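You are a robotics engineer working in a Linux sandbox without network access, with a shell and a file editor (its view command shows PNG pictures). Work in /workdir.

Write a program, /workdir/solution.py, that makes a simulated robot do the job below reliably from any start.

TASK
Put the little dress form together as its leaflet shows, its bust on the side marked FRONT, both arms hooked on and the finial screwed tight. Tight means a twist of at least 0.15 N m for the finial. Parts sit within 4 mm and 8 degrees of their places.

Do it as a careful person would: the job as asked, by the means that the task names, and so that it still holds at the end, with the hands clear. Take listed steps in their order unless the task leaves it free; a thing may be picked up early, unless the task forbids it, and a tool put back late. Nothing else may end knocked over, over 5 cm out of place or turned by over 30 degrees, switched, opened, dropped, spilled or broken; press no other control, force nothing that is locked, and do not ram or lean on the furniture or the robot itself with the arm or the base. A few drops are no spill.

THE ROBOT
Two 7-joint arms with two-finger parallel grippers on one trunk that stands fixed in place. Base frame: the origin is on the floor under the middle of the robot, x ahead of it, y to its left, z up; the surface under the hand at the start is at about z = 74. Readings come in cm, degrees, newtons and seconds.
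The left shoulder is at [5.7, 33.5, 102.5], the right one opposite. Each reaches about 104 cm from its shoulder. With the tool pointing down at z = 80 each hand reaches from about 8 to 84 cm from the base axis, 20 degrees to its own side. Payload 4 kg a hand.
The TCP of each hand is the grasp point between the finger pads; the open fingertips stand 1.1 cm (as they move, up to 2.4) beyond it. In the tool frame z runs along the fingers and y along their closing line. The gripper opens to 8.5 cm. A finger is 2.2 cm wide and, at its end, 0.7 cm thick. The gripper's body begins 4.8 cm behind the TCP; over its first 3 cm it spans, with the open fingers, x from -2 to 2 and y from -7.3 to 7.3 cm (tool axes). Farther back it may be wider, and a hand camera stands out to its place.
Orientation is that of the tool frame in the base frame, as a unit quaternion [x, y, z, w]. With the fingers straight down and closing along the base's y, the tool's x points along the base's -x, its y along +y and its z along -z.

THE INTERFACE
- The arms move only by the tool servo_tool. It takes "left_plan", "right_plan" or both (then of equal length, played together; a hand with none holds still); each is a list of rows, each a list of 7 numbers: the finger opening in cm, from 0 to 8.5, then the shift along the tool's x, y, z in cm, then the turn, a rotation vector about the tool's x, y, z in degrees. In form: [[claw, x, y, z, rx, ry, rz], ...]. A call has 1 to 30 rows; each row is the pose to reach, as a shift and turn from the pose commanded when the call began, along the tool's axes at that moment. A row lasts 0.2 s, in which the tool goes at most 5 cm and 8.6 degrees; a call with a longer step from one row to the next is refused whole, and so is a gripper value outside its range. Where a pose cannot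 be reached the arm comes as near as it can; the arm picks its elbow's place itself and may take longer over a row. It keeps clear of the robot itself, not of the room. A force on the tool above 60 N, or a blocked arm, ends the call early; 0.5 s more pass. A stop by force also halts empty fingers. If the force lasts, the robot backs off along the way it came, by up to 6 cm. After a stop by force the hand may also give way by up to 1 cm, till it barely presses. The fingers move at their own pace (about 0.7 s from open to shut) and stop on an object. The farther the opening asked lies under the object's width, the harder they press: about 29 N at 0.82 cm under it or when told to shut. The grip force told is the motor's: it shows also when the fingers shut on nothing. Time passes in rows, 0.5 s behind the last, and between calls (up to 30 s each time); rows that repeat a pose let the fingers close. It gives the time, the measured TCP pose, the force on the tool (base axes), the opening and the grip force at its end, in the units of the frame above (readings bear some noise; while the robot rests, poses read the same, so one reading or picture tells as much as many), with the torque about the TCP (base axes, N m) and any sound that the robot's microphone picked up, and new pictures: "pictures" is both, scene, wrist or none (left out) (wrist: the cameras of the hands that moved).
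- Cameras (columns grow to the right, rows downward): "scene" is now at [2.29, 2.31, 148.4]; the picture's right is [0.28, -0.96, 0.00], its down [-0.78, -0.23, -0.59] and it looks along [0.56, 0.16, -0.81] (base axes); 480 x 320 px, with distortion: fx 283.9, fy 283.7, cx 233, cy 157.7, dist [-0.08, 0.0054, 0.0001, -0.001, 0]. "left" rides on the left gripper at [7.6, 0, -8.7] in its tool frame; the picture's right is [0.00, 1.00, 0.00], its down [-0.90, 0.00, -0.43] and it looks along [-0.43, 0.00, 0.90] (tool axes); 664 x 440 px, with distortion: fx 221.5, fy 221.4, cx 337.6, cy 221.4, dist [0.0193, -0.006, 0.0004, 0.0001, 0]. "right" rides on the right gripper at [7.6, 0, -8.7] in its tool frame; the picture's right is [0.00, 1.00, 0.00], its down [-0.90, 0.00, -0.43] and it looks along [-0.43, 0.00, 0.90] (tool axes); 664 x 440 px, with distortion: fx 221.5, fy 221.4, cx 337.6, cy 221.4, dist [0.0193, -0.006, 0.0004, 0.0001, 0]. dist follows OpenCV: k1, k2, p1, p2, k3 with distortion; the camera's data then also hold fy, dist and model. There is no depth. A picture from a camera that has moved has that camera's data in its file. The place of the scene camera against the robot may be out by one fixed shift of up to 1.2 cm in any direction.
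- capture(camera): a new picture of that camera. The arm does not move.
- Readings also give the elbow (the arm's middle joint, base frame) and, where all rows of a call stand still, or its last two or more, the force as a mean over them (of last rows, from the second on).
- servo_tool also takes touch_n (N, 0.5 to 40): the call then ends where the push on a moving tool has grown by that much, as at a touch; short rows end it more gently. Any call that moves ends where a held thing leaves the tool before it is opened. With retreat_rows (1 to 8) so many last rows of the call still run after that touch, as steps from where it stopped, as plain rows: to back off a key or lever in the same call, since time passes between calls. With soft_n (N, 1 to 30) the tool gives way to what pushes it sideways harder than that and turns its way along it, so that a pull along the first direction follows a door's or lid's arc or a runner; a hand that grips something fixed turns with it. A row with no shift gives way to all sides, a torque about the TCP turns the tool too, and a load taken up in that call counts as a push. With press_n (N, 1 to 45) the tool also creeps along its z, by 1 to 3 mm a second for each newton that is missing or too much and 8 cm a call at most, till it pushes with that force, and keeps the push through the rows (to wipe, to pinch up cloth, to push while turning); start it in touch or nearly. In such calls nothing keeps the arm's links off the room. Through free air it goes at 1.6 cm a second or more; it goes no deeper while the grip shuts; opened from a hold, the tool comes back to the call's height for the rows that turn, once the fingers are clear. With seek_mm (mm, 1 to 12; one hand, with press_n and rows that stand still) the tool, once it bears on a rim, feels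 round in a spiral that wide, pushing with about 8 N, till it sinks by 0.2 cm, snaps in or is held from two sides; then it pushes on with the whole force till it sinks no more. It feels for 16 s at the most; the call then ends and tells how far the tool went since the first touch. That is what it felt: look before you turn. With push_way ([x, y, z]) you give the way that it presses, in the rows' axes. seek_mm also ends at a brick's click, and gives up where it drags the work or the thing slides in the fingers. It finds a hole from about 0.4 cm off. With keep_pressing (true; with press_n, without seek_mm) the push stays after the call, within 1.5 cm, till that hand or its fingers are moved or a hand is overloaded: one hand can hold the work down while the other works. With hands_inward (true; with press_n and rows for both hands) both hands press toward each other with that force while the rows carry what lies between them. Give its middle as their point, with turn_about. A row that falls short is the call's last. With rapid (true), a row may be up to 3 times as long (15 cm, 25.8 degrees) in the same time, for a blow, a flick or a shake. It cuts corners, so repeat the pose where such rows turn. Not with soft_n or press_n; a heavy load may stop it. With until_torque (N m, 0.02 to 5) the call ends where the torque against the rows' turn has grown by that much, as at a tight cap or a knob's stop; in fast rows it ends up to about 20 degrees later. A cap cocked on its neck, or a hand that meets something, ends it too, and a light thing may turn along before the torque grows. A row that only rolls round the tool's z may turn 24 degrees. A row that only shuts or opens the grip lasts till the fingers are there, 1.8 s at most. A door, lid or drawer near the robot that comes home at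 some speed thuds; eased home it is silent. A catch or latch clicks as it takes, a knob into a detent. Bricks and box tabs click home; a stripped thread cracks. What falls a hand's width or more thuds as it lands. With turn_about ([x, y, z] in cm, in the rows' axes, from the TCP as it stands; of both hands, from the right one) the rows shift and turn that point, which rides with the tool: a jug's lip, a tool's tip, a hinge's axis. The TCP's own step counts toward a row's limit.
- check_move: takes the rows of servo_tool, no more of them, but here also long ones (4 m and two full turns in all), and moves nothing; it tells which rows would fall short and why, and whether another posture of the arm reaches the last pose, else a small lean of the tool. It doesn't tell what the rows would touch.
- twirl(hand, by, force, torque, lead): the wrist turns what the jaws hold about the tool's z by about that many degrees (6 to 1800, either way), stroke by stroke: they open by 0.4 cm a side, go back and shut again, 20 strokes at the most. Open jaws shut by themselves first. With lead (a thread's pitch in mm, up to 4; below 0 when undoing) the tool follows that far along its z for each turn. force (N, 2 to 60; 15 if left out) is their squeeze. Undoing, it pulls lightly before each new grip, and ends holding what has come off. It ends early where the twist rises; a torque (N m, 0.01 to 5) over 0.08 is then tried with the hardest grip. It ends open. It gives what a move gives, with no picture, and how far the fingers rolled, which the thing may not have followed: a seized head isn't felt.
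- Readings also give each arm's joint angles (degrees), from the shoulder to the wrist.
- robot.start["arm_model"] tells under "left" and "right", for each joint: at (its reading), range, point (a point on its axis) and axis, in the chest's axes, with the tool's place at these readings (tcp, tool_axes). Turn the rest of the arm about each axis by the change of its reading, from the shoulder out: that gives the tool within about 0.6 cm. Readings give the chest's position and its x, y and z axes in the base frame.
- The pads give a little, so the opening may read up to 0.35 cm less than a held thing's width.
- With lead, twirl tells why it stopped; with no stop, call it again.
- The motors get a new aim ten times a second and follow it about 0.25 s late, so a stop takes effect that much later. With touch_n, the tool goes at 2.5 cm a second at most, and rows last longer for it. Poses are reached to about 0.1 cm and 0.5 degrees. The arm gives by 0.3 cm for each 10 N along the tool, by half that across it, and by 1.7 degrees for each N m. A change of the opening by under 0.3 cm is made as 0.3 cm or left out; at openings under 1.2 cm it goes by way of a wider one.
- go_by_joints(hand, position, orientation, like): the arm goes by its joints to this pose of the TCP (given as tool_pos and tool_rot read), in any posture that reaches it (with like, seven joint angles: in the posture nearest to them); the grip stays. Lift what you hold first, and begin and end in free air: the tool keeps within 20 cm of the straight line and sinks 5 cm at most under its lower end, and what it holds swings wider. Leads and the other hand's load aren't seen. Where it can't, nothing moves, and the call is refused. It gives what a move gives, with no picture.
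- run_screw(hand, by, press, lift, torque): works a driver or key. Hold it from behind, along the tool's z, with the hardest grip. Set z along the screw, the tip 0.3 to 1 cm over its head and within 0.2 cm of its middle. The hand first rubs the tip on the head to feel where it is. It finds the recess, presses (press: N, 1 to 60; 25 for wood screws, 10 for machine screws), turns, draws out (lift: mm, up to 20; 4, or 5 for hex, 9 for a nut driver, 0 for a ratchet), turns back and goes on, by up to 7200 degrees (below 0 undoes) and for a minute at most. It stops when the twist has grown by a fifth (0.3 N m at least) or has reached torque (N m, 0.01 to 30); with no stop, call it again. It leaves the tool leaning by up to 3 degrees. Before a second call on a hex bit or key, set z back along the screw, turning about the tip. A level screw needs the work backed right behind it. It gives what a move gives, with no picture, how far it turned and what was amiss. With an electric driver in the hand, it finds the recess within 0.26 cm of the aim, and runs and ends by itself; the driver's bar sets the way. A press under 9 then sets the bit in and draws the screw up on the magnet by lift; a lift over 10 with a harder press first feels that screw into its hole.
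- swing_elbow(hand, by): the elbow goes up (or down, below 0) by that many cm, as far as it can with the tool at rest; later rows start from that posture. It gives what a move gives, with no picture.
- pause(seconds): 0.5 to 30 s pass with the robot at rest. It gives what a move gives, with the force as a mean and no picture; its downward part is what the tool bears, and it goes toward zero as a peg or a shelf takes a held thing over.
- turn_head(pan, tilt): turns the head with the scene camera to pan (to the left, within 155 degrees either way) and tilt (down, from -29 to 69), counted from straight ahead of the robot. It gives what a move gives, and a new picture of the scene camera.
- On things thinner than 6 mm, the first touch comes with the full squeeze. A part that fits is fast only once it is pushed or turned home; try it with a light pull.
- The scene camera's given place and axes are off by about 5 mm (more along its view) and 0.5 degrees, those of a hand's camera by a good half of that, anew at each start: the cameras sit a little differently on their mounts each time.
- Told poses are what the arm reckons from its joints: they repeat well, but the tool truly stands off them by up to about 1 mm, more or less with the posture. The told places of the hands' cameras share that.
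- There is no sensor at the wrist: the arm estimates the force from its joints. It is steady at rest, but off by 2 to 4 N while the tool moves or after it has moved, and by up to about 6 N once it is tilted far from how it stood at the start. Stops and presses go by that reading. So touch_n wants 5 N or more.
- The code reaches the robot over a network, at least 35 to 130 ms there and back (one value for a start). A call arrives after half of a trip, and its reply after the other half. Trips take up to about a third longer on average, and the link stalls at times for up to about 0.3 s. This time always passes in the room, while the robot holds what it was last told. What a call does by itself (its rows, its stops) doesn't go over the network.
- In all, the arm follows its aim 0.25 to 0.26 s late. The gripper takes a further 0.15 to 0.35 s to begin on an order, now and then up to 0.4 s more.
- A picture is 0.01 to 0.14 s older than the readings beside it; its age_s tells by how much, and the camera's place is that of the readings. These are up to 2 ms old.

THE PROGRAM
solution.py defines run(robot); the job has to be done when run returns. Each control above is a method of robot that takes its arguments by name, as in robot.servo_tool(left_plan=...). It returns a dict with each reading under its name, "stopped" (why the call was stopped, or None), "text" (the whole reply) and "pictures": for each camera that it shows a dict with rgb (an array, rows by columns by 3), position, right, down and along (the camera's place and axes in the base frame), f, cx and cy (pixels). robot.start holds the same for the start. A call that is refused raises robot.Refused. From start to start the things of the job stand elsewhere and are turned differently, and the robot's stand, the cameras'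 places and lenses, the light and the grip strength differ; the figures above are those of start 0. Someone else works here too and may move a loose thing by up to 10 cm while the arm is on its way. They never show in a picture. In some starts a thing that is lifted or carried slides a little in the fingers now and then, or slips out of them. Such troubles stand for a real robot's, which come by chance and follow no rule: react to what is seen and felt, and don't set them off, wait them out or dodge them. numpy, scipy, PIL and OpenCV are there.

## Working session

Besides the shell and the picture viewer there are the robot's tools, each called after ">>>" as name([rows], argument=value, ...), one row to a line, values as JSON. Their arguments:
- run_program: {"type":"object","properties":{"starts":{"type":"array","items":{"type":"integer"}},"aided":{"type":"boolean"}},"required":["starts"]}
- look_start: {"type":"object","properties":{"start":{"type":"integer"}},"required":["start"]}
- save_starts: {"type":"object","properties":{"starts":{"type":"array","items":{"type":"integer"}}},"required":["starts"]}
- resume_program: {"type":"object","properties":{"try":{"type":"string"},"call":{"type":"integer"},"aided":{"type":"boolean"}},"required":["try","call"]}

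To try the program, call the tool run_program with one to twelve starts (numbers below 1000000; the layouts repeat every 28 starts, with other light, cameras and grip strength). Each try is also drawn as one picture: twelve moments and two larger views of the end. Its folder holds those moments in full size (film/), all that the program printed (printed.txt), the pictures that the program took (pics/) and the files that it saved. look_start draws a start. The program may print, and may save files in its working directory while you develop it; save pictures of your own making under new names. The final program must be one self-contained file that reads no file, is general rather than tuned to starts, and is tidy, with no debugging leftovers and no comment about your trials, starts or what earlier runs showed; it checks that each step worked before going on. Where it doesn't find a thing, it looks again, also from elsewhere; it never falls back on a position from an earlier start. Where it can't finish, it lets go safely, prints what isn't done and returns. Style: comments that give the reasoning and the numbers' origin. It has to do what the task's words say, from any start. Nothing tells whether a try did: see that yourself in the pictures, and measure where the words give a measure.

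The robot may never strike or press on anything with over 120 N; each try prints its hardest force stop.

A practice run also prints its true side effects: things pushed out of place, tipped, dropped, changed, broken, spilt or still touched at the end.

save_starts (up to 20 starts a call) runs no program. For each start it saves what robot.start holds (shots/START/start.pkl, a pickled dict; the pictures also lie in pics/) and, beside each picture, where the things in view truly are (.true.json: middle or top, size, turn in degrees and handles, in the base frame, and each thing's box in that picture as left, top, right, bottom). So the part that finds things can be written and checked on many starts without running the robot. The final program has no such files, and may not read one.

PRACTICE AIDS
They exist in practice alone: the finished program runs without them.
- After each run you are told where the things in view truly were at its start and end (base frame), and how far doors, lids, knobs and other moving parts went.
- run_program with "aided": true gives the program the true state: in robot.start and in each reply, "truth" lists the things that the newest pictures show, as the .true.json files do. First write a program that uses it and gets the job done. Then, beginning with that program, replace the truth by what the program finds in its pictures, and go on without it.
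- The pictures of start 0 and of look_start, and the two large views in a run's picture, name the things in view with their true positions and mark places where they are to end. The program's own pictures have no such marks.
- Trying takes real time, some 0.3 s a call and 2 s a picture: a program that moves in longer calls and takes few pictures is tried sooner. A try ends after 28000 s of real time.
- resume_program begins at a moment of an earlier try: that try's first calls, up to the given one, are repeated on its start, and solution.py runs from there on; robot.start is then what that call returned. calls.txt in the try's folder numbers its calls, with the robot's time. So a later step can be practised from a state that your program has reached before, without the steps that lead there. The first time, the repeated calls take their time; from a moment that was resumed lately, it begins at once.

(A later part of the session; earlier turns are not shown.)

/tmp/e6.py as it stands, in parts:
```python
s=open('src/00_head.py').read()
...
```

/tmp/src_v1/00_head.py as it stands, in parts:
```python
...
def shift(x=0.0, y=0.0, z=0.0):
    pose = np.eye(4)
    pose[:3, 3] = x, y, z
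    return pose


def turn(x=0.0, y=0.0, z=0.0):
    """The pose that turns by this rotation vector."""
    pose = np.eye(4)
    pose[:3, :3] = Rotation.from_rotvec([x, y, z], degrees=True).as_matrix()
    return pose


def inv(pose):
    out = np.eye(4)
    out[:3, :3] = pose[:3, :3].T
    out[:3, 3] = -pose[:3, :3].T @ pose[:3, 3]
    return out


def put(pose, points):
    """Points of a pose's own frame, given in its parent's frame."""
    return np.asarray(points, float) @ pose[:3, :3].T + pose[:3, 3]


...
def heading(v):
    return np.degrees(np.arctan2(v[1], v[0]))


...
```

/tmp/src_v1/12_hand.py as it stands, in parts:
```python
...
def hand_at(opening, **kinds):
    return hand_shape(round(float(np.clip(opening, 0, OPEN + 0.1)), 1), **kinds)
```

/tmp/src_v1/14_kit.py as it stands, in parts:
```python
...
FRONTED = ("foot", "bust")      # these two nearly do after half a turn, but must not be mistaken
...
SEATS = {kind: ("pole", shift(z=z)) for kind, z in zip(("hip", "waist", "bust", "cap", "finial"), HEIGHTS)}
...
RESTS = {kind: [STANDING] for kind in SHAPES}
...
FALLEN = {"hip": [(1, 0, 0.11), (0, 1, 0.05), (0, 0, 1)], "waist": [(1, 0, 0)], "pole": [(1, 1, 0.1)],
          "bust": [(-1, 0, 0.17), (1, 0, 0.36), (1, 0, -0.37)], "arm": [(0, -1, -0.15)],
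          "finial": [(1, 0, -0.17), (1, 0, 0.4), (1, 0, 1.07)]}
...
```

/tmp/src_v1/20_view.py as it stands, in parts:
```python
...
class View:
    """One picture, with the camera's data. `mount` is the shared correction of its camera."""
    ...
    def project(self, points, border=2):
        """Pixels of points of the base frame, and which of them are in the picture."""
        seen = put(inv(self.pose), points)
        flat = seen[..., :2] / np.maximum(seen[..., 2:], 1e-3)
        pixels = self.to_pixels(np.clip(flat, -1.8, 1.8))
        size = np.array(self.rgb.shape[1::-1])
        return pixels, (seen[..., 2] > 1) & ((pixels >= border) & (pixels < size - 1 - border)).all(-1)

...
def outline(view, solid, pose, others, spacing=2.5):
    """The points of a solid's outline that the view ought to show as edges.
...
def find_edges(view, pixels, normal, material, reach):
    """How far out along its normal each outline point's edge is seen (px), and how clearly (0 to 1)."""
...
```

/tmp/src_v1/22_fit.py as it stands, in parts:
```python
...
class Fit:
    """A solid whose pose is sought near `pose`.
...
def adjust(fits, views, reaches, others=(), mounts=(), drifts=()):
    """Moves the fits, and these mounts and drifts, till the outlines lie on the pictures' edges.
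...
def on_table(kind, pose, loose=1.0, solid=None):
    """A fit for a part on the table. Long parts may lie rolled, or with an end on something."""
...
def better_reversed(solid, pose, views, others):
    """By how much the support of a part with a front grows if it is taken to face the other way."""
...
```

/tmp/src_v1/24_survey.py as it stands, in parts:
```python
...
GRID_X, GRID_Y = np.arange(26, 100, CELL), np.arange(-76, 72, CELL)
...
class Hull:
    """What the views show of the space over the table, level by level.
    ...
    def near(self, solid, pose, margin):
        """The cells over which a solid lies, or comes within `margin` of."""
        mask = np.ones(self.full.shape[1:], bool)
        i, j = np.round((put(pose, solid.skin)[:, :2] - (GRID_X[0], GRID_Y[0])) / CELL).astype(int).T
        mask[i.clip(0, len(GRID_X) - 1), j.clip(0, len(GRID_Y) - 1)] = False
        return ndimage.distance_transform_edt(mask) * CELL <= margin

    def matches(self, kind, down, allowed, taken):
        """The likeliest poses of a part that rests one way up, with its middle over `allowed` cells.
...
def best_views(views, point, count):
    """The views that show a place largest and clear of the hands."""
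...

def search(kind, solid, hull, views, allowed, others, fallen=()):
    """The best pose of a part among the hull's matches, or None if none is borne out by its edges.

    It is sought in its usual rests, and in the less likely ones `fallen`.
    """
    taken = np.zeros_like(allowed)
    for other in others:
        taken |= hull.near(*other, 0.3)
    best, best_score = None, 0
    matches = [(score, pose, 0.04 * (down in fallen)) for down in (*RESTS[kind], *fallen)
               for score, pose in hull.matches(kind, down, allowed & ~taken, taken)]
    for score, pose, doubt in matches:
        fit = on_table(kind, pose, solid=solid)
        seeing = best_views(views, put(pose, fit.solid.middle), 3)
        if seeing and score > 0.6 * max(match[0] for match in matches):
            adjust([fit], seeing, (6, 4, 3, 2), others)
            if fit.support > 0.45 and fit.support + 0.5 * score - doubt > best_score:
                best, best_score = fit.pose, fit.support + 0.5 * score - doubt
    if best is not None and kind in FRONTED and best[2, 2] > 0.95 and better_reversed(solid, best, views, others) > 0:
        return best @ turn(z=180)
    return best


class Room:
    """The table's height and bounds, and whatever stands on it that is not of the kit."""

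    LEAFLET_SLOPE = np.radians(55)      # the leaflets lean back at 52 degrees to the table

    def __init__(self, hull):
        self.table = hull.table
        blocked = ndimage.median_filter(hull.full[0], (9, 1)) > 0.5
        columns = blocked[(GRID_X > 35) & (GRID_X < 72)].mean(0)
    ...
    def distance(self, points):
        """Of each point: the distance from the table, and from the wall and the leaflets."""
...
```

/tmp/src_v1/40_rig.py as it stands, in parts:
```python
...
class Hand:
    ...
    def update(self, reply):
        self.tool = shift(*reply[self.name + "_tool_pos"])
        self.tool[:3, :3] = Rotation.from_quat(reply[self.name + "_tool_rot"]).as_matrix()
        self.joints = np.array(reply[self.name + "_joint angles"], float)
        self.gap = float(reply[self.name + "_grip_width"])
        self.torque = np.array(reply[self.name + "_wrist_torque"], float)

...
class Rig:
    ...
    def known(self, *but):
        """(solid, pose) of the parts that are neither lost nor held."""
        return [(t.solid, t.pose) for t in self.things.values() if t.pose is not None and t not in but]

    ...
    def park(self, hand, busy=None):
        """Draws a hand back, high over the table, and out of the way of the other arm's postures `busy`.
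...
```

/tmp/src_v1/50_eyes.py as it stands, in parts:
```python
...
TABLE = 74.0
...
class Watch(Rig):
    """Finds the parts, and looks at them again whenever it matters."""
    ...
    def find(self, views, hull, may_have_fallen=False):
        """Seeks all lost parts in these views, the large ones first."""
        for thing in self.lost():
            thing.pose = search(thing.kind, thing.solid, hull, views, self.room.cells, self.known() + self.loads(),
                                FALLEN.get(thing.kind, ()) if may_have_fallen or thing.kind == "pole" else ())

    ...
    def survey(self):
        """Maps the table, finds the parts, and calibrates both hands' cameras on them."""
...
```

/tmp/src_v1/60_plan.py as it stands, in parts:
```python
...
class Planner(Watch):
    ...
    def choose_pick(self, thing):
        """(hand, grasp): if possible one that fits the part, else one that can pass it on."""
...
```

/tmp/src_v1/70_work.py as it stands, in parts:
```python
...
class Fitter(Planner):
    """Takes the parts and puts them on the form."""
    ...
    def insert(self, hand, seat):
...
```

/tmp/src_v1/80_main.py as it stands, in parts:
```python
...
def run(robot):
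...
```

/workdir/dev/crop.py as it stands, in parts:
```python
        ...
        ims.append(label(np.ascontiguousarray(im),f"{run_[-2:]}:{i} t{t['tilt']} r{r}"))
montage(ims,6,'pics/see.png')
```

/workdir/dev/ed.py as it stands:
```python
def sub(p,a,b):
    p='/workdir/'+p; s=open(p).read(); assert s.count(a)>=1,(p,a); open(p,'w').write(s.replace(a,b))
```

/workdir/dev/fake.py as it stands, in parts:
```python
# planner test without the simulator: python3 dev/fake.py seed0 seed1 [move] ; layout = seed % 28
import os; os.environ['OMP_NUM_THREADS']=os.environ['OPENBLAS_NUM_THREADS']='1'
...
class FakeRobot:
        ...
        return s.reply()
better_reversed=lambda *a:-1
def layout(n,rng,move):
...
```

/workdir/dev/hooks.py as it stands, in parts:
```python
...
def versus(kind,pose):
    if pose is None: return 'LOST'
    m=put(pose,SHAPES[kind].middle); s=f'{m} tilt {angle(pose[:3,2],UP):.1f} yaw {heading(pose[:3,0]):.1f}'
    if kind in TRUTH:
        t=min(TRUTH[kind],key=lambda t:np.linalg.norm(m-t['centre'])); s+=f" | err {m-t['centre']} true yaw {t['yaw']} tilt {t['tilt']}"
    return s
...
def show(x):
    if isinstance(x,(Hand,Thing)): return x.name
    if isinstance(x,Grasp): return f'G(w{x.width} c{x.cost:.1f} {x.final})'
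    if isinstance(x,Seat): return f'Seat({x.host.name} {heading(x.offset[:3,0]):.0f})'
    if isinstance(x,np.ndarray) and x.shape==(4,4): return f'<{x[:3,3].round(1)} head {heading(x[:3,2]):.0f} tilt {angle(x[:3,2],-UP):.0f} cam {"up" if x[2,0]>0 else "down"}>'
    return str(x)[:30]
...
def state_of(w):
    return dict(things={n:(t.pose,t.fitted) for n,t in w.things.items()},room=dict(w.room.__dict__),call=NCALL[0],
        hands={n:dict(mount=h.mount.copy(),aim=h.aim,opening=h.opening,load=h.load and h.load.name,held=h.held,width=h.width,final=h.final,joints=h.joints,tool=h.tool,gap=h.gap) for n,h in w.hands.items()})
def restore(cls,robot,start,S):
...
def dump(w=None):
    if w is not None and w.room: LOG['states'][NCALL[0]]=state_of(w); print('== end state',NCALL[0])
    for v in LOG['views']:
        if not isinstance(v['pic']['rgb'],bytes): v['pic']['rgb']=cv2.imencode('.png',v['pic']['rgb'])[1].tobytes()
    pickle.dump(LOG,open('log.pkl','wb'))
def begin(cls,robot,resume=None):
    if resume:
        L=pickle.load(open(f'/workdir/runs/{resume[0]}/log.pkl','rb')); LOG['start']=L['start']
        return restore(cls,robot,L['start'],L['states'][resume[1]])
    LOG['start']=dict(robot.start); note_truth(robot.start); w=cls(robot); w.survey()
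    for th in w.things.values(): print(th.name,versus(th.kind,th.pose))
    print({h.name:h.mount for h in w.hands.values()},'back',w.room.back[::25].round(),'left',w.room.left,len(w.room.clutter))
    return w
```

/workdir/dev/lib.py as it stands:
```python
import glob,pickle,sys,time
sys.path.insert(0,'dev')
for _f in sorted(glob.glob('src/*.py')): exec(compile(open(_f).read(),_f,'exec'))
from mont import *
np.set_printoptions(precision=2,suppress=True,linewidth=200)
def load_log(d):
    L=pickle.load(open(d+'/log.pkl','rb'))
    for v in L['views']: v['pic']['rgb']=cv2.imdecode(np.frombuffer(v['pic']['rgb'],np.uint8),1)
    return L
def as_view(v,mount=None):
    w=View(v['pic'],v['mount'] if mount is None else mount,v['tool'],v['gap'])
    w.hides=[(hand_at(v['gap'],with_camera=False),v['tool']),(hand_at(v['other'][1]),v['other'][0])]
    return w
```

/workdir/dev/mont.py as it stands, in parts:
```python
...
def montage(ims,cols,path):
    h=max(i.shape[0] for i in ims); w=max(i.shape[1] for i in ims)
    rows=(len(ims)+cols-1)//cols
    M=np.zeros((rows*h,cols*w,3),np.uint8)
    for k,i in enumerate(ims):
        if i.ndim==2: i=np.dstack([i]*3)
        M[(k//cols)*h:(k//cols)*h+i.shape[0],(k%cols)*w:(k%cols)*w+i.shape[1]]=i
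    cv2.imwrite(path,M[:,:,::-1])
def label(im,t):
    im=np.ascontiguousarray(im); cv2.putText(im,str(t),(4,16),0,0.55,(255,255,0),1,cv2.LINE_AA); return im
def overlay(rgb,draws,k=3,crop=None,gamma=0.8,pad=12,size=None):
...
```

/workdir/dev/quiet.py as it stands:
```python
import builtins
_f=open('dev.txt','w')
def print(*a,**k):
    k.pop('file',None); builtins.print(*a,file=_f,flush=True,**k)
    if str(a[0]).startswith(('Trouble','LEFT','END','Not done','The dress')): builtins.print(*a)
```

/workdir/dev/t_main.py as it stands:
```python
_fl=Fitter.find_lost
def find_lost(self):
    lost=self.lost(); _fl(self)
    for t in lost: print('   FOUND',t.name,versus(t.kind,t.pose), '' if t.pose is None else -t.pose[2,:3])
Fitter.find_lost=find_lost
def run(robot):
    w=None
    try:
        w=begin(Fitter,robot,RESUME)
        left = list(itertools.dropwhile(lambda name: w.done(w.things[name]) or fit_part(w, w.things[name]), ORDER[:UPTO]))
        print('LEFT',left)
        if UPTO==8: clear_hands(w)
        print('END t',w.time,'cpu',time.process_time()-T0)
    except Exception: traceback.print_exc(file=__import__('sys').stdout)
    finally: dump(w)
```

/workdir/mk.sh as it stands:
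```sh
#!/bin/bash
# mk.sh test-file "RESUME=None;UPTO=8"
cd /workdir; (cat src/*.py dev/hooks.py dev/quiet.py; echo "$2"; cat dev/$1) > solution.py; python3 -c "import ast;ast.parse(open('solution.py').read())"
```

```bash
cd /workdir && cat > dev/raw.py <<'P'
# views of a run of the final build, from its pics folder
import sys; A=sys.argv[1:]; sys.argv=sys.argv[:1]
exec(open('dev/fake.py').read().split("better_reversed=")[0])
Watch.note=lambda *a:None
class Raw:
    def __init__(s,run):
        s.run=run; n=int(run.split('start')[1]); s.start=pickle.load(open(f'shots/{n}/start.pkl','rb'))
        s.files={}
        for f in glob.glob(f'runs/{run}/pics/*.png'):
            k,h=os.path.basename(f)[:-4].split('_')
            if h!='scene': s.files[int(k),h]=f
        s.keys=sorted(s.files); s.w=w=Fitter(FakeRobot(s.start))
        f=f'/tmp/raw_{run}.pkl'
        if os.path.exists(f):
            s.w=restore(Fitter,FakeRobot(s.start),s.start,pickle.load(open(f,'rb'))); return
        ks=[k for k in s.keys if k[0]>0][:8]
        w.look_over=lambda:(setattr(w,'rounds',9),[s.view(k[0]) for k in ks])[1]
        w.survey(); del w.look_over; w.rounds=1; pickle.dump(state_of(w),open(f,'wb'))
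    def view(s,n,gap=8.5):
        k=next(k for k in s.keys if k[0]==n); f=s.files[k]; p=json.load(open(f[:-3]+'json')); p['rgb']=cv2.imread(f)[:,:,::-1].copy()
        h=s.w.hands[k[1]]; v=View(p,h.mount); v.tool=v.told@inv(h.camera); v.opening=gap; v.hides=[(hand_at(gap,with_camera=False),v.tool)]; v.n=n
        return v
    def views(s,a,b): return [s.view(k[0]) for k in s.keys if a<=k[0]<=b]
    def fit(s,*names):
        w=s.w
        for n in names:
            t=w.things[n]; host,off=SEATS[t.kind]; t.pose=w.things[host].pose@off; t.fitted=True
def draw(views,solid,pose,others=(),path='pics/see.png',cols=4):
    ims=[]
    for v in views:
        f=outline(v,solid,pose,others)
        if not len(f): continue
        px=v.project(put(pose,f[:,:3]))[0]; m,wt=find_edges(v,px,f[:,3:5],f[:,5],2)
        ims.append(label(overlay(v.rgb,[(px,px+m[:,None]*f[:,3:5],wt)],size=(380,380),pad=25),getattr(v,'n','')))
    montage(ims,cols,path)
P
cat > /tmp/a.py <<'P'
exec(open('dev/raw.py').read())
R=Raw('033_start206'); w=R.w
for t in w.things.values(): print(t.name,versus(t.kind,t.pose))
R.fit('pole','hip','waist'); b=w.things['bust']; b.pose=None
vs=R.views(190,222); screens=[(t.solid,t.pose) for t in w.things.values() if t.fitted]
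for vs in (R.views(190,222),R.views(190,242),R.views(245,272)):
    hull=Hull(vs,TABLE,screens); others=w.known()
    taken=np.zeros_like(w.room.cells)
    for o in others: taken|=hull.near(*o,0.3)
    print('---',len(vs))
    for down in (*RESTS['bust'],*FALLEN['bust']):
        for score,pose in hull.matches('bust',down,w.room.cells&~taken,taken)[:3]:
            fit=on_table('bust',pose); adjust([fit],best_views(vs,put(pose,b.solid.middle),3),(6,4,3,2),others)
            print(down,round(score,2),put(pose,b.solid.middle),round(heading(pose[:3,2])),'->',round(fit.support,2),fit.seen,fit.change)
P
python3 /tmp/a.py
```

```text
foot [ 63.48 -10.12  75.3 ] tilt 0.0 yaw 179.8
bust [ 51.47 -37.76  78.  ] tilt 0.0 yaw 93.2
hip [ 45.32 -13.25  76.29] tilt 0.0 yaw 135.2
waist [53.33 17.79 75.26] tilt 0.0 yaw 72.2
pole [61.8   3.44 75.33] tilt 94.8 yaw -3.2
arm 1 [ 61.42 -24.05  74.78] tilt 88.0 yaw -102.9
arm 2 [ 48.46 -22.99  74.78] tilt 87.9 yaw -97.6
finial [ 71.53 -32.74  75.37] tilt 0.0 yaw -0.0
cap [64.18 24.17 74.45] tilt 0.0 yaw -0.0
--- 8
(0, 0, -1) 0.6 [ 75.2 -29.6  78. ] 0 -> 0.17 204 [ 0.07  0.02 -0.   -0.    0.    4.2 ]
(0, 0, -1) 0.59 [ 76.  -29.6  78. ] 0 -> 0.17 273 [ 0.68 -0.09  0.    0.   -0.    5.28]
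(0, 0, -1) 0.58 [ 76.  -29.6  78. ] 0 -> 0.2 267 [ 0.54 -0.15  0.   -0.    0.    5.65]
(-1, 0, 0.17) 0.61 [ 76.4  -30.4   76.56] -60 -> 0.51 219 [ 0.45  0.26  0.08  0.22 -0.93 -3.11]
(-1, 0, 0.17) 0.58 [ 76.   -30.    76.56] 156 -> 0.33 276 [-0.22 -0.27  0.05  0.67 -1.12  7.02]
(-1, 0, 0.17) 0.58 [ 75.6  -30.4   76.56] -132 -> 0.19 248 [-0.46  0.1  -0.    0.04  0.75 -5.28]
(1, 0, 0.36) 0.61 [ 76.4  -30.    76.34] -60 -> 0.52 188 [ 0.23  0.19 -0.04  0.67  0.35 -2.58]
(1, 0, 0.36) 0.59 [ 76.   -30.    76.34] -108 -> 0.31 183 [ 0.2   0.66 -0.01  0.76 -1.48  4.4 ]
(1, 0, 0.36) 0.58 [ 76.4  -29.2   76.34] 24 -> 0.23 237 [ 0.29  0.1  -0.   -0.41 -0.6  -2.98]
(1, 0, -0.37) 0.58 [ 76.4  -30.4   77.23] -60 -> 0.34 277 [ 0.18  0.24 -0.01  0.25  0.5  -4.57]
(1, 0, -0.37) 0.57 [ 74.8  -28.4   77.23] 132 -> 0.29 297 [-0.22 -0.7  -0.06  0.97 -0.3  -5.61]
(1, 0, -0.37) 0.56 [ 76.8  -29.6   77.23] 12 -> 0.21 263 [ 0.49  0.06 -0.02  0.06 -0.13  0.07]
--- 12
(0, 0, -1) 0.67 [ 75.6 -29.6  78. ] 0 -> 0.09 678 [ 0.06 -0.1  -0.   -0.   -0.    1.16]
(0, 0, -1) 0.65 [ 76.  -29.6  78. ] 0 -> 0.08 666 [ 0.11 -0.13 -0.   -0.   -0.    0.19]
(0, 0, -1) 0.65 [ 76.  -29.6  78. ] 0 -> 0.1 629 [-0.1  -0.19  0.    0.   -0.   -3.96]
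(-1, 0, 0.17) 0.62 [ 76.8  -30.    76.56] -48 -> 0.25 505 [ 0.27  0.13  0.15 -0.49 -0.55 -3.79]
(-1, 0, 0.17) 0.61 [ 76.4  -29.6   76.56] 156 -> 0.23 547 [ 0.2   0.09  0.21  1.04  0.11 -5.03]
(-1, 0, 0.17) 0.6 [ 77.2  -29.6   76.56] 12 -> 0.11 503 [0.22 0.11 0.09 0.   1.28 2.6 ]
(1, 0, 0.36) 0.66 [ 76.8  -29.6   76.34] -48 -> 0.24 493 [ 0.34 -0.12  0.19 -0.74 -0.41 -3.78]
(1, 0, 0.36) 0.62 [ 76.8  -29.2   76.34] 24 -> 0.15 465 [ 0.2  -0.09 -0.21 -0.17  1.25  0.11]
(1, 0, 0.36) 0.62 [ 76.4  -29.6   76.34] 156 -> 0.18 537 [ 0.09 -0.02  0.16  0.66 -2.58 -2.12]
(1, 0, -0.37) 0.62 [ 77.2  -29.6   77.23] 12 -> 0.12 557 [-0.03  0.01  0.11  0.93 -4.16 -0.44]
(1, 0, -0.37) 0.62 [ 76.8  -30.4   77.23] -60 -> 0.27 604 [-0.11  0.15  0.21  3.71  8.45 -1.48]
(1, 0, -0.37) 0.61 [ 75.2  -28.4   77.23] 132 -> 0.14 635 [-0.18 -0.26 -0.18  2.26  1.9  -2.05]
--- 7
(0, 0, -1) 0.58 [ 75.2 -30.   78. ] 0 -> 0.16 301 [ 0.26  0.09  0.   -0.   -0.    2.9 ]
(0, 0, -1) 0.58 [ 75.6 -30.   78. ] 0 -> 0.15 279 [ 0.26  0.19  0.   -0.    0.    7.51]
(0, 0, -1) 0.55 [ 75.6 -30.   78. ] 0 -> 0.18 242 [ 0.04  0.02  0.   -0.    0.   -1.84]
(-1, 0, 0.17) 0.58 [ 76.8  -30.4   76.56] -60 -> 0.37 268 [ 0.14  0.49  0.07  0.31 -1.82 -1.45]
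(-1, 0, 0.17) 0.56 [ 76.4  -29.6   76.56] 156 -> 0.33 290 [ 0.05 -0.15 -0.02 -0.57 -0.09 -2.13]
(-1, 0, 0.17) 0.55 [ 76.8  -29.6   76.56] 12 -> 0.26 243 [ 0.77  0.07  0.   -0.02 -0.65  1.55]
(1, 0, 0.36) 0.6 [ 76.4  -30.    76.34] -60 -> 0.48 231 [ 0.2   0.49  0.09  0.39 -0.35  3.86]
(1, 0, 0.36) 0.57 [ 76.4  -29.6   76.34] 12 -> 0.23 223 [ 0.71 -0.07  0.   -0.36 -1.48 -3.49]
(1, 0, 0.36) 0.57 [ 76.   -30.    76.34] -120 -> 0.23 274 [-0.31  0.59  0.05 -0.04 -0.65 -5.74]
(1, 0, -0.37) 0.57 [ 74.4  -29.6   77.23] 180 -> 0.17 313 [-0.54  0.04  0.02  0.64  0.71 -1.64]
(1, 0, -0.37) 0.57 [ 75.2  -30.4   77.23] -132 -> 0.22 309 [ -0.41  -0.01   0.06   0.33   2.07 -10.65]
(1, 0, -0.37) 0.56 [ 76.8  -28.8   77.23] 36 -> 0.32 276 [ 0.41 -0.14  0.02  0.   -1.22 -1.5 ]
```

```bash
cd /workdir && cat > /tmp/a.py <<'P'
exec(open('dev/raw.py').read())
R=Raw('033_start206'); w=R.w
R.fit('pole','hip','waist'); b=w.things['bust']; b.pose=None; solid=b.solid
screens=[(t.solid,t.pose) for t in w.things.values() if t.fitted]
def propped(solid,pose,table):
    middle=put(pose,solid.middle)
    for head,tilt in itertools.product(range(0,360,60),(20,40)):
        tipped=shift(*middle)@turn(*put(turn(z=head+1.5*tilt),(tilt,0,0)))@shift(*-middle)@pose
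        yield shift(z=table-put(tipped,solid.points)[:,2].min())@tipped
for vs in (R.views(190,222),R.views(190,242),R.views(245,272)):
    hull=Hull(vs,TABLE,screens); others=w.known()
    taken=np.zeros_like(w.room.cells)
    for o in others: taken|=hull.near(*o,0.3)
    print('---',len(vs)); fits=[]
    for down in (*RESTS['bust'],*FALLEN['bust']):
        for score,pose in hull.matches('bust',down,w.room.cells&~taken,taken):
            fit=on_table('bust',pose); see=best_views(vs,put(pose,b.solid.middle),3); adjust([fit],see,(6,4,3,2),others); fits.append((fit.support+0.5*score,fit,see))
    fits.sort(key=lambda f:-f[0]); out=[]; t0=time.time()
    for _,f0,see in fits[:3]:
        res=[]
        for p in propped(solid,f0.pose,74):
            fit=Fit(solid,p,shift(*put(p,solid.middle)),[1,1,0.5,15,15,15]); adjust([fit],see,(10,7,5,3,2),others); res.append(round(fit.support,2)); out.append((fit,see))
        print(round(f0.support,2),-f0.pose[2,:3],np.array(res))
    out.sort(key=lambda f:-f[0].support)
    for fit,see in out[:4]: print(round(fit.support,2),put(fit.pose,solid.middle),-fit.pose[2,:3],heading(fit.pose[:3,2]),put(fit.pose,solid.points)[:,2].min())
    print(time.time()-t0)
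    if len(vs)==12: draw(vs[4:],solid,out[0][0].pose,others)
P
python3 /tmp/a.py
```

```text
--- 8
0.52 [ 0.94 -0.01  0.34] [0.23 0.23 0.65 0.8  0.83 0.82 0.83 0.81 0.83 0.82 0.83 0.28]
0.51 [-0.99  0.    0.15] [0.64 0.33 0.61 0.79 0.81 0.4  0.82 0.82 0.82 0.83 0.8  0.28]
0.34 [ 0.94 -0.   -0.34] [0.83 0.82 0.81 0.31 0.28 0.3  0.31 0.25 0.82 0.82 0.82 0.82]
0.83 [ 76.93 -30.13  77.08] [ 0.91 -0.41  0.02] -58.92543155432989 73.87088413212776
0.83 [ 76.93 -30.13  77.08] [ 0.91 -0.42  0.02] -58.66424369517843 73.86296539619514
0.83 [ 76.93 -30.13  77.08] [ 0.91 -0.41  0.02] -58.78290157587426 73.87527474186156
0.83 [ 76.93 -30.14  77.07] [ 0.91 -0.41  0.02] -58.75762101482345 73.85282344599169
9.153247833251953
--- 12
0.27 [ 0.98 -0.06 -0.2 ] [0.58 0.35 0.56 0.26 0.26 0.15 0.29 0.2  0.59 0.58 0.59 0.55]
0.24 [0.94 0.01 0.33] [0.22 0.19 0.21 0.24 0.3  0.33 0.71 0.71 0.72 0.72 0.6  0.31]
0.25 [-0.99 -0.01  0.16] [0.36 0.19 0.63 0.2  0.31 0.22 0.66 0.39 0.67 0.68 0.65 0.26]
0.72 [ 76.96 -30.1   77.29] [ 0.9  -0.43  0.  ] -57.74931296313218 74.05787460497002
0.72 [ 76.96 -30.1   77.29] [ 0.9  -0.43  0.  ] -57.80554756922622 74.05568950452518
0.71 [ 76.95 -30.1   77.29] [ 0.91 -0.42 -0.  ] -57.88019102076404 74.05469685307659
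0.71 [ 76.96 -30.1   77.29] [ 0.91 -0.42  0.  ] -57.83669678826991 74.05726580140909
12.882272958755493
--- 7
0.48 [ 0.94 -0.01  0.33] [0.79 0.46 0.57 0.55 0.88 0.88 0.85 0.87 0.86 0.88 0.86 0.49]
0.42 [ 0.93 -0.02 -0.37] [0.86 0.87 0.87 0.44 0.51 0.34 0.5  0.48 0.56 0.54 0.86 0.86]
0.37 [-0.99  0.01  0.14] [0.88 0.39 0.86 0.56 0.86 0.52 0.86 0.57 0.86 0.86 0.86 0.86]
0.88 [ 76.77 -30.18  77.65] [-0.9   0.43  0.02] -58.88366591581061 74.5063953946435
0.88 [ 76.94 -30.06  77.2 ] [ 0.9  -0.44  0.01] -57.72152190619805 73.97916844764234
0.88 [ 76.95 -30.06  77.19] [ 0.91 -0.4   0.  ] -57.95446340958787 73.95780356619991
0.88 [ 76.96 -30.06  77.17] [ 0.91 -0.42  0.01] -58.430442347903735 73.94215379119404
7.3315110206604
```

View /workdir/pics/see.png

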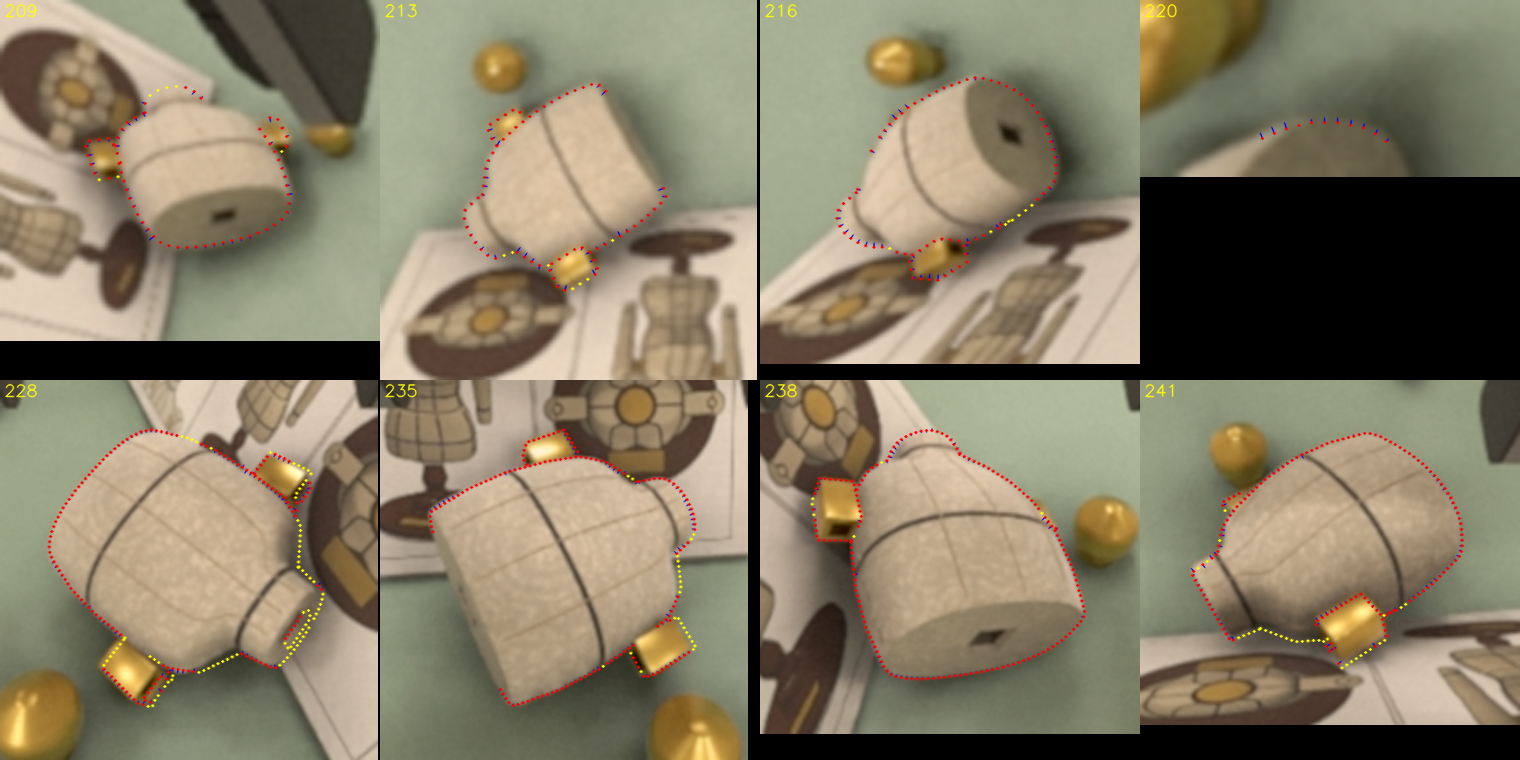

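```bash
cd /workdir && python3 - <<'P'
import sys; sys.path.insert(0,'dev')
from ed import sub
s=open('src/24_survey.py').read()
a=s.index('def search(kind'); b=s.index('class Room:')
new='''def propped(solid, pose, table):
    """Fits that are free to turn any way, from poses near a rest that have one side raised by 1.6 or 3.6 cm."""
    middle = shift(*put(pose, solid.middle))
    for head in range(0, 360, 30):
        tilt = np.degrees(np.arctan2(3.6 if head % 60 else 1.6, solid.radius))
        tipped = middle @ turn(*put(turn(z=head), (tilt, 0, 0))) @ inv(middle) @ pose
        tipped = shift(z=table - put(tipped, solid.points)[:, 2].min()) @ tipped
        yield Fit(solid, tipped, shift(*put(tipped, solid.middle)), (1, 1, 0.5, 15, 15, 15))


def search(kind, solid, hull, views, allowed, others, may_have_fallen=False):
    """The best pose of a part among the hull's matches, or None if none is borne out by its edges."""
    taken = np.zeros_like(allowed)
    for other in others:
        taken |= hull.near(*other, 0.3)
    fallen = FALLEN.get(kind, ()) if may_have_fallen or kind == "pole" else ()
    matches = [(score, pose, 0.04 * (down in fallen)) for down in (*RESTS[kind], *fallen)
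               for score, pose in hull.matches(kind, down, allowed & ~taken, taken)]
    tried = []      # (what speaks for it besides its edges, fit, views)
    for score, pose, doubt in matches:
        seeing = best_views(views, put(pose, solid.middle), 3)
        if seeing and score > 0.6 * max(match[0] for match in matches):
            fit = on_table(kind, pose, solid=solid)
            adjust([fit], seeing, (6, 4, 3, 2), others)
            tried.append((0.5 * score - doubt, fit, seeing))
    tried.sort(key=lambda entry: -entry[0] - entry[1].support)
    found = [(merit + fit.support, fit.pose) for merit, fit, _ in tried if fit.support > 0.45]
    # If no rest fits well, it may lean on something. A free fit has it easier, so more is asked of it.
    for merit, near, seeing in tried[:3] if may_have_fallen and tried and tried[0][1].support < 0.65 else ():
        for fit in propped(solid, near.pose, hull.table):
            adjust([fit], seeing, (10, 7, 5, 3, 2), others)
            support = fit.support - 0.12 - 0.15 * abs(put(fit.pose, solid.points)[:, 2].min() - hull.table)
            if support > 0.45:
                found.append((merit + support, fit.pose))
    best = max(found, key=lambda entry: entry[0], default=(0, None))[1]
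    if best is not None and kind in FRONTED and best[2, 2] > 0.95 and better_reversed(solid, best, views, others) > 0:
        return best @ turn(z=180)
    return best


'''
open('src/24_survey.py','w').write(s[:a]+new+s[b:])
sub('src/50_eyes.py','''                                FALLEN.get(thing.kind, ()) if may_have_fallen or thing.kind == "pole" else ())''','''                                may_have_fallen)''')
P
cat > /tmp/a.py <<'P'
exec(open('dev/raw.py').read())
R=Raw('033_start206'); w=R.w
R.fit('pole','hip','waist'); b=w.things['bust']; solid=b.solid
screens=[(t.solid,t.pose) for t in w.things.values() if t.fitted]
for vs in (R.views(190,222),R.views(245,272),R.views(245,291),R.views(190,242)):
    b.pose=None; t0=time.time(); w.find(vs,Hull(vs,TABLE,screens),True); print(versus('bust',b.pose),-b.pose[2,:3],time.time()-t0)
w.things['finial'].pose=shift(71.4,-33.2,74)
for h in w.hands.values(): w.park(h)
pickle.dump(state_of(w),open('/tmp/s206.pkl','wb'))
print('back',w.room.back[(GRID_Y>-40)&(GRID_Y<-20)][::4], 'wall dist',w.room.distance(put(b.pose,solid.skin))[1].min())
p=b.pose; t0=time.time()
try: h,g=w.choose_pick(b); print(h.name,show(g),show(p@g.tool),time.time()-t0)
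except Trouble as t: print(t)
P
python3 /tmp/a.py
```

```text
[ 76.93 -30.13  77.07] tilt 91.0 yaw 33.4 [ 0.91 -0.41  0.02] 44.952555894851685
[ 76.92 -30.06  77.22] tilt 92.1 yaw 36.3 [ 0.9  -0.44  0.04] 45.474252223968506
[ 76.96 -30.1   77.29] tilt 90.1 yaw 32.7 [ 0.9  -0.43  0.  ] 52.209969997406006
[ 76.95 -30.1   77.29] tilt 90.0 yaw 32.2 [ 0.9  -0.43  0.  ] 50.35297894477844
[0 t=0 cpu=194] park left
[1 t=5 cpu=194] park right
back [79.6 79.6 79.6 79.2 79.2 79.2 78.8 78.8 78.8 78.4 78.4 78.4 78.4] wall dist 0.7599148683020629
right G(w2.65 c3.0 True) <[ 78.7 -34.5  79.1] head 55 tilt 27 cam up> 2.2860124111175537
```

```bash
cd /workdir && python3 - <<'P'
import sys,pickle; sys.path.insert(0,'dev')
from ed import sub
sub('dev/hooks.py',"""        return restore(cls,robot,L['start'],L['states'][resume[1]])
""","""        w=restore(cls,robot,L['start'],L['states'][resume[1]])
        if L.get('raw'):
            for h in w.hands.values(): h.update(robot.start); h.aim=h.tool
        return w
""")
S=pickle.load(open('/tmp/s206.pkl','rb')); S['things']['bust']=(None,False); S['call']=161
import numpy as np
p=S['things']['finial'][0].copy(); p[:2,3]=71.53,-32.74; S['things']['finial']=(p,False)
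pickle.dump(dict(raw=True,start=pickle.load(open('shots/206/start.pkl','rb')),states={161:S},views=[]),open('runs/033_start206/log.pkl','wb'))
P
./mk.sh t_main.py "RESUME=('033_start206',161);UPTO=8"
```

```text
(no output)
```

>>> resume_program(try="033_start206", call=161, aided=true)

```text
start 206: the program ran to its end; ended at 3427 s after 946 calls; force stops 0; side effects: none; picture: runs/035_start206/film.png
truly, at the start (base frame, cm): square pole middle [61.8, 3.5, 75.3], turned -92.0 degrees; hip section middle [45.3, -13.2, 76.3], turned -135.0 degrees; waist section middle [53.3, 17.8, 75.3], turned -18.0 degrees; bust section middle [51.5, -37.7, 78.0], turned -177.0 degrees; padded arm middle [61.4, -23.9, 74.7], turned -84.0 degrees; padded arm middle [48.4, -22.9, 74.7], turned -79.0 degrees; neck cap middle [64.2, 24.2, 74.5], turned -21.0 degrees; finial middle [71.5, -32.6, 75.4], turned 150.0 degrees; dress form foot middle [63.5, -10.0, 75.3], turned -90.0 degrees; pole holder middle [69.5, 15.0, 75.1], turned -90.0 degrees; dress form leaflet middle [87.5, -15.8, 87.3], turned -86.0 degrees; broken gear middle [59.5, -50.5, 74.6], turned -90.0 degrees
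truly, at the end (base frame, cm): square pole middle [63.5, -10.0, 86.4], turned 0.0 degrees; hip section middle [63.5, -10.0, 83.3], turned -90.0 degrees; waist section middle [63.5, -10.0, 86.9], turned 90.0 degrees; bust section middle [76.9, -30.0, 77.2], turned 32.0 degrees; padded arm middle [60.8, -24.3, 74.7], turned -90.0 degrees; padded arm middle [48.4, -22.9, 74.7], turned -79.0 degrees; neck cap middle [64.2, 24.2, 74.5], turned -21.0 degrees; finial middle [71.4, -33.2, 75.4], turned 144.0 degrees; broken gear middle [59.5, -50.5, 74.6], turned -90.0 degrees
Trouble: no way is found to take the bust.
Trouble: no way is found to take the bust.
Trouble: no way is found to take the bust.
Trouble: no way is found to take the bust.
Trouble: no way is found to take the bust.
Trouble: no way is found to take the bust.
Trouble: no way is found to take the bust.
Trouble: no way is found to take the bust.
Trouble: no way is found to take the bust.
Trouble: no way is found to take the bust.
Trouble: no way is found to take the bust.
Trouble: no way is found to take the bust.
Trouble: no way is found to take the bust.
Trouble: no way is found to take the bust.
Trouble: no way is found to take the bust.
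Trouble: no way is found to take the bust.
Trouble: no way is found to take the bust.
Trouble: no way is found to take the bust.
Trouble: no way is found to take the bust.
Trouble: no way is found to take the bust.
LEFT ['bust', 'arm 1', 'arm 2', 'cap', 'finial']
END t 3427.0 cpu 2609.675561684
```

```bash
cd /workdir; grep -av "park\|go_to" runs/034_start206/dev.txt | head -50 | cut -c1-220
```

```text
grep: runs/034_start206/dev.txt: No such file or directory
```

```bash
cd /workdir && ls -d runs/03[45]*; grep -av "park\|go_to" runs/035_start206/dev.txt | head -24 | cut -c1-220; grep -a FOUND runs/035_start206/dev.txt | cut -c1-150
```

```text
runs/035_start206
== state 161: bust
[161 t=0 cpu=0] find_lost
   FOUND bust [ 77.01 -30.01  77.15] tilt 89.4 yaw 30.4 | err [ 0.11 -0.01 -0.05] true yaw 32.0 tilt 90 [ 0.91 -0.42 -0.01]
Trouble: no way is found to take the bust.
== state 211: bust
[211 t=484 cpu=137] find_lost
   FOUND bust [ 77.   -30.01  77.15] tilt 89.5 yaw 30.6 | err [ 0.1  -0.01 -0.05] true yaw 32.0 tilt 90 [ 0.91 -0.42 -0.01]
Trouble: no way is found to take the bust.
== state 260: bust
[260 t=640 cpu=284] find_lost
   FOUND bust [ 77.   -30.04  77.15] tilt 90.3 yaw 32.5 | err [ 0.1  -0.04 -0.05] true yaw 32.0 tilt 90 [ 0.91 -0.42  0.01]
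Trouble: no way is found to take the bust.
== state 304: bust
[304 t=793 cpu=388] find_lost
   FOUND bust [ 77.01 -30.03  77.17] tilt 90.1 yaw 32.0 | err [ 0.11 -0.03 -0.03] true yaw 32.0 tilt 90 [ 0.91 -0.42  0.  ]
Trouble: no way is found to take the bust.
== state 351: bust
[351 t=946 cpu=489] find_lost
   FOUND bust [ 77.01 -30.02  77.15] tilt 90.7 yaw 33.7 | err [ 0.11 -0.02 -0.05] true yaw 32.0 tilt 90 [ 0.9  -0.43  0.01]
Trouble: no way is found to take the bust.
== state 400: bust
[400 t=1102 cpu=593] find_lost
   FOUND bust [ 77.01 -30.03  77.16] tilt 90.4 yaw 32.7 | err [ 0.11 -0.03 -0.04] true yaw 32.0 tilt 90 [ 0.91 -0.42  0.01]
Trouble: no way is found to take the bust.
   FOUND bust [ 77.01 -30.01  77.15] tilt 89.4 yaw 30.4 | err [ 0.11 -0.01 -0.05] true yaw 32.0 tilt 90 [ 0.91 -0.42 -0.01]
   FOUND bust [ 77.   -30.01  77.15] tilt 89.5 yaw 30.6 | err [ 0.1  -0.01 -0.05] true yaw 32.0 tilt 90 [ 0.91 -0.42 -0.01]
   FOUND bust [ 77.   -30.04  77.15] tilt 90.3 yaw 32.5 | err [ 0.1  -0.04 -0.05] true yaw 32.0 tilt 90 [ 0.91 -0.42  0.01]
   FOUND bust [ 77.01 -30.03  77.17] tilt 90.1 yaw 32.0 | err [ 0.11 -0.03 -0.03] true yaw 32.0 tilt 90 [ 0.91 -0.42  0.  ]
   FOUND bust [ 77.01 -30.02  77.15] tilt 90.7 yaw 33.7 | err [ 0.11 -0.02 -0.05] true yaw 32.0 tilt 90 [ 0.9  -0.43  0.01]
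   FOUND bust [ 77.01 -30.03  77.16] tilt 90.4 yaw 32.7 | err [ 0.11 -0.03 -0.04] true yaw 32.0 tilt 90 [ 0.91 -0.42  0.01]
   FOUND bust [ 77.01 -30.03  77.14] tilt 90.3 yaw 32.4 | err [ 0.11 -0.03 -0.06] true yaw 32.0 tilt 90 [ 0.91 -0.42  0.  ]
   FOUND bust [ 77.01 -30.03  77.16] tilt 89.8 yaw 31.5 | err [ 0.11 -0.03 -0.04] true yaw 32.0 tilt 90 [ 0.91 -0.42 -0.  ]
   FOUND bust [ 77.03 -30.03  77.16] tilt 90.2 yaw 32.3 | err [ 0.13 -0.03 -0.04] true yaw 32.0 tilt 90 [ 0.91 -0.42  0.  ]
   FOUND bust [ 77.01 -30.03  77.17] tilt 90.2 yaw 32.4 | err [ 0.11 -0.03 -0.03] true yaw 32.0 tilt 90 [ 0.91 -0.42  0.  ]
   FOUND bust [ 77.01 -30.03  77.17] tilt 89.2 yaw 29.9 | err [ 0.11 -0.03 -0.03] true yaw 32.0 tilt 90 [ 0.91 -0.42 -0.01]
   FOUND bust [ 77.01 -30.03  77.17] tilt 89.5 yaw 30.7 | err [ 0.11 -0.03 -0.03] true yaw 32.0 tilt 90 [ 0.91 -0.42 -0.01]
   FOUND bust [ 77.   -30.01  77.17] tilt 89.4 yaw 30.3 | err [ 0.1  -0.01 -0.03] true yaw 32.0 tilt 90 [ 0.91 -0.42 -0.01]
   FOUND bust [ 77.01 -30.01  77.16] tilt 89.2 yaw 29.7 | err [ 0.11 -0.01 -0.04] true yaw 32.0 tilt 90 [ 0.91 -0.42 -0.01]
   FOUND bust [ 77.   -30.03  77.15] tilt 90.1 yaw 32.0 | err [ 0.1  -0.03 -0.05] true yaw 32.0 tilt 90 [ 0.91 -0.42  0.  ]
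   FOUND bust [ 77.01 -30.02  77.16] tilt 90.1 yaw 32.2 | err [ 0.11 -0.02 -0.04] true yaw 32.0 tilt 90 [ 0.91 -0.42  0.  ]
   FOUND bust [ 77.   -30.01  77.18] tilt 89.8 yaw 31.3 | err [ 0.1  -0.01 -0.02] true yaw 32.0 tilt 90 [ 0.91 -0.42 -0.  ]
   FOUND bust [ 77.   -30.02  77.17] tilt 89.6 yaw 30.9 | err [ 0.1  -0.02 -0.03] true yaw 32.0 tilt 90 [ 0.91 -0.42 -0.01]
   FOUND bust [ 77.   -30.    77.17] tilt 89.8 yaw 31.2 | err [ 0.1   0.   -0.03] true yaw 32.0 tilt 90 [ 0.91 -0.42 -0.  ]
   FOUND bust [ 76.99 -30.03  77.17] tilt 89.9 yaw 31.6 | err [ 0.09 -0.03 -0.03] true yaw 32.0 tilt 90 [ 0.91 -0.42 -0.  ]
```

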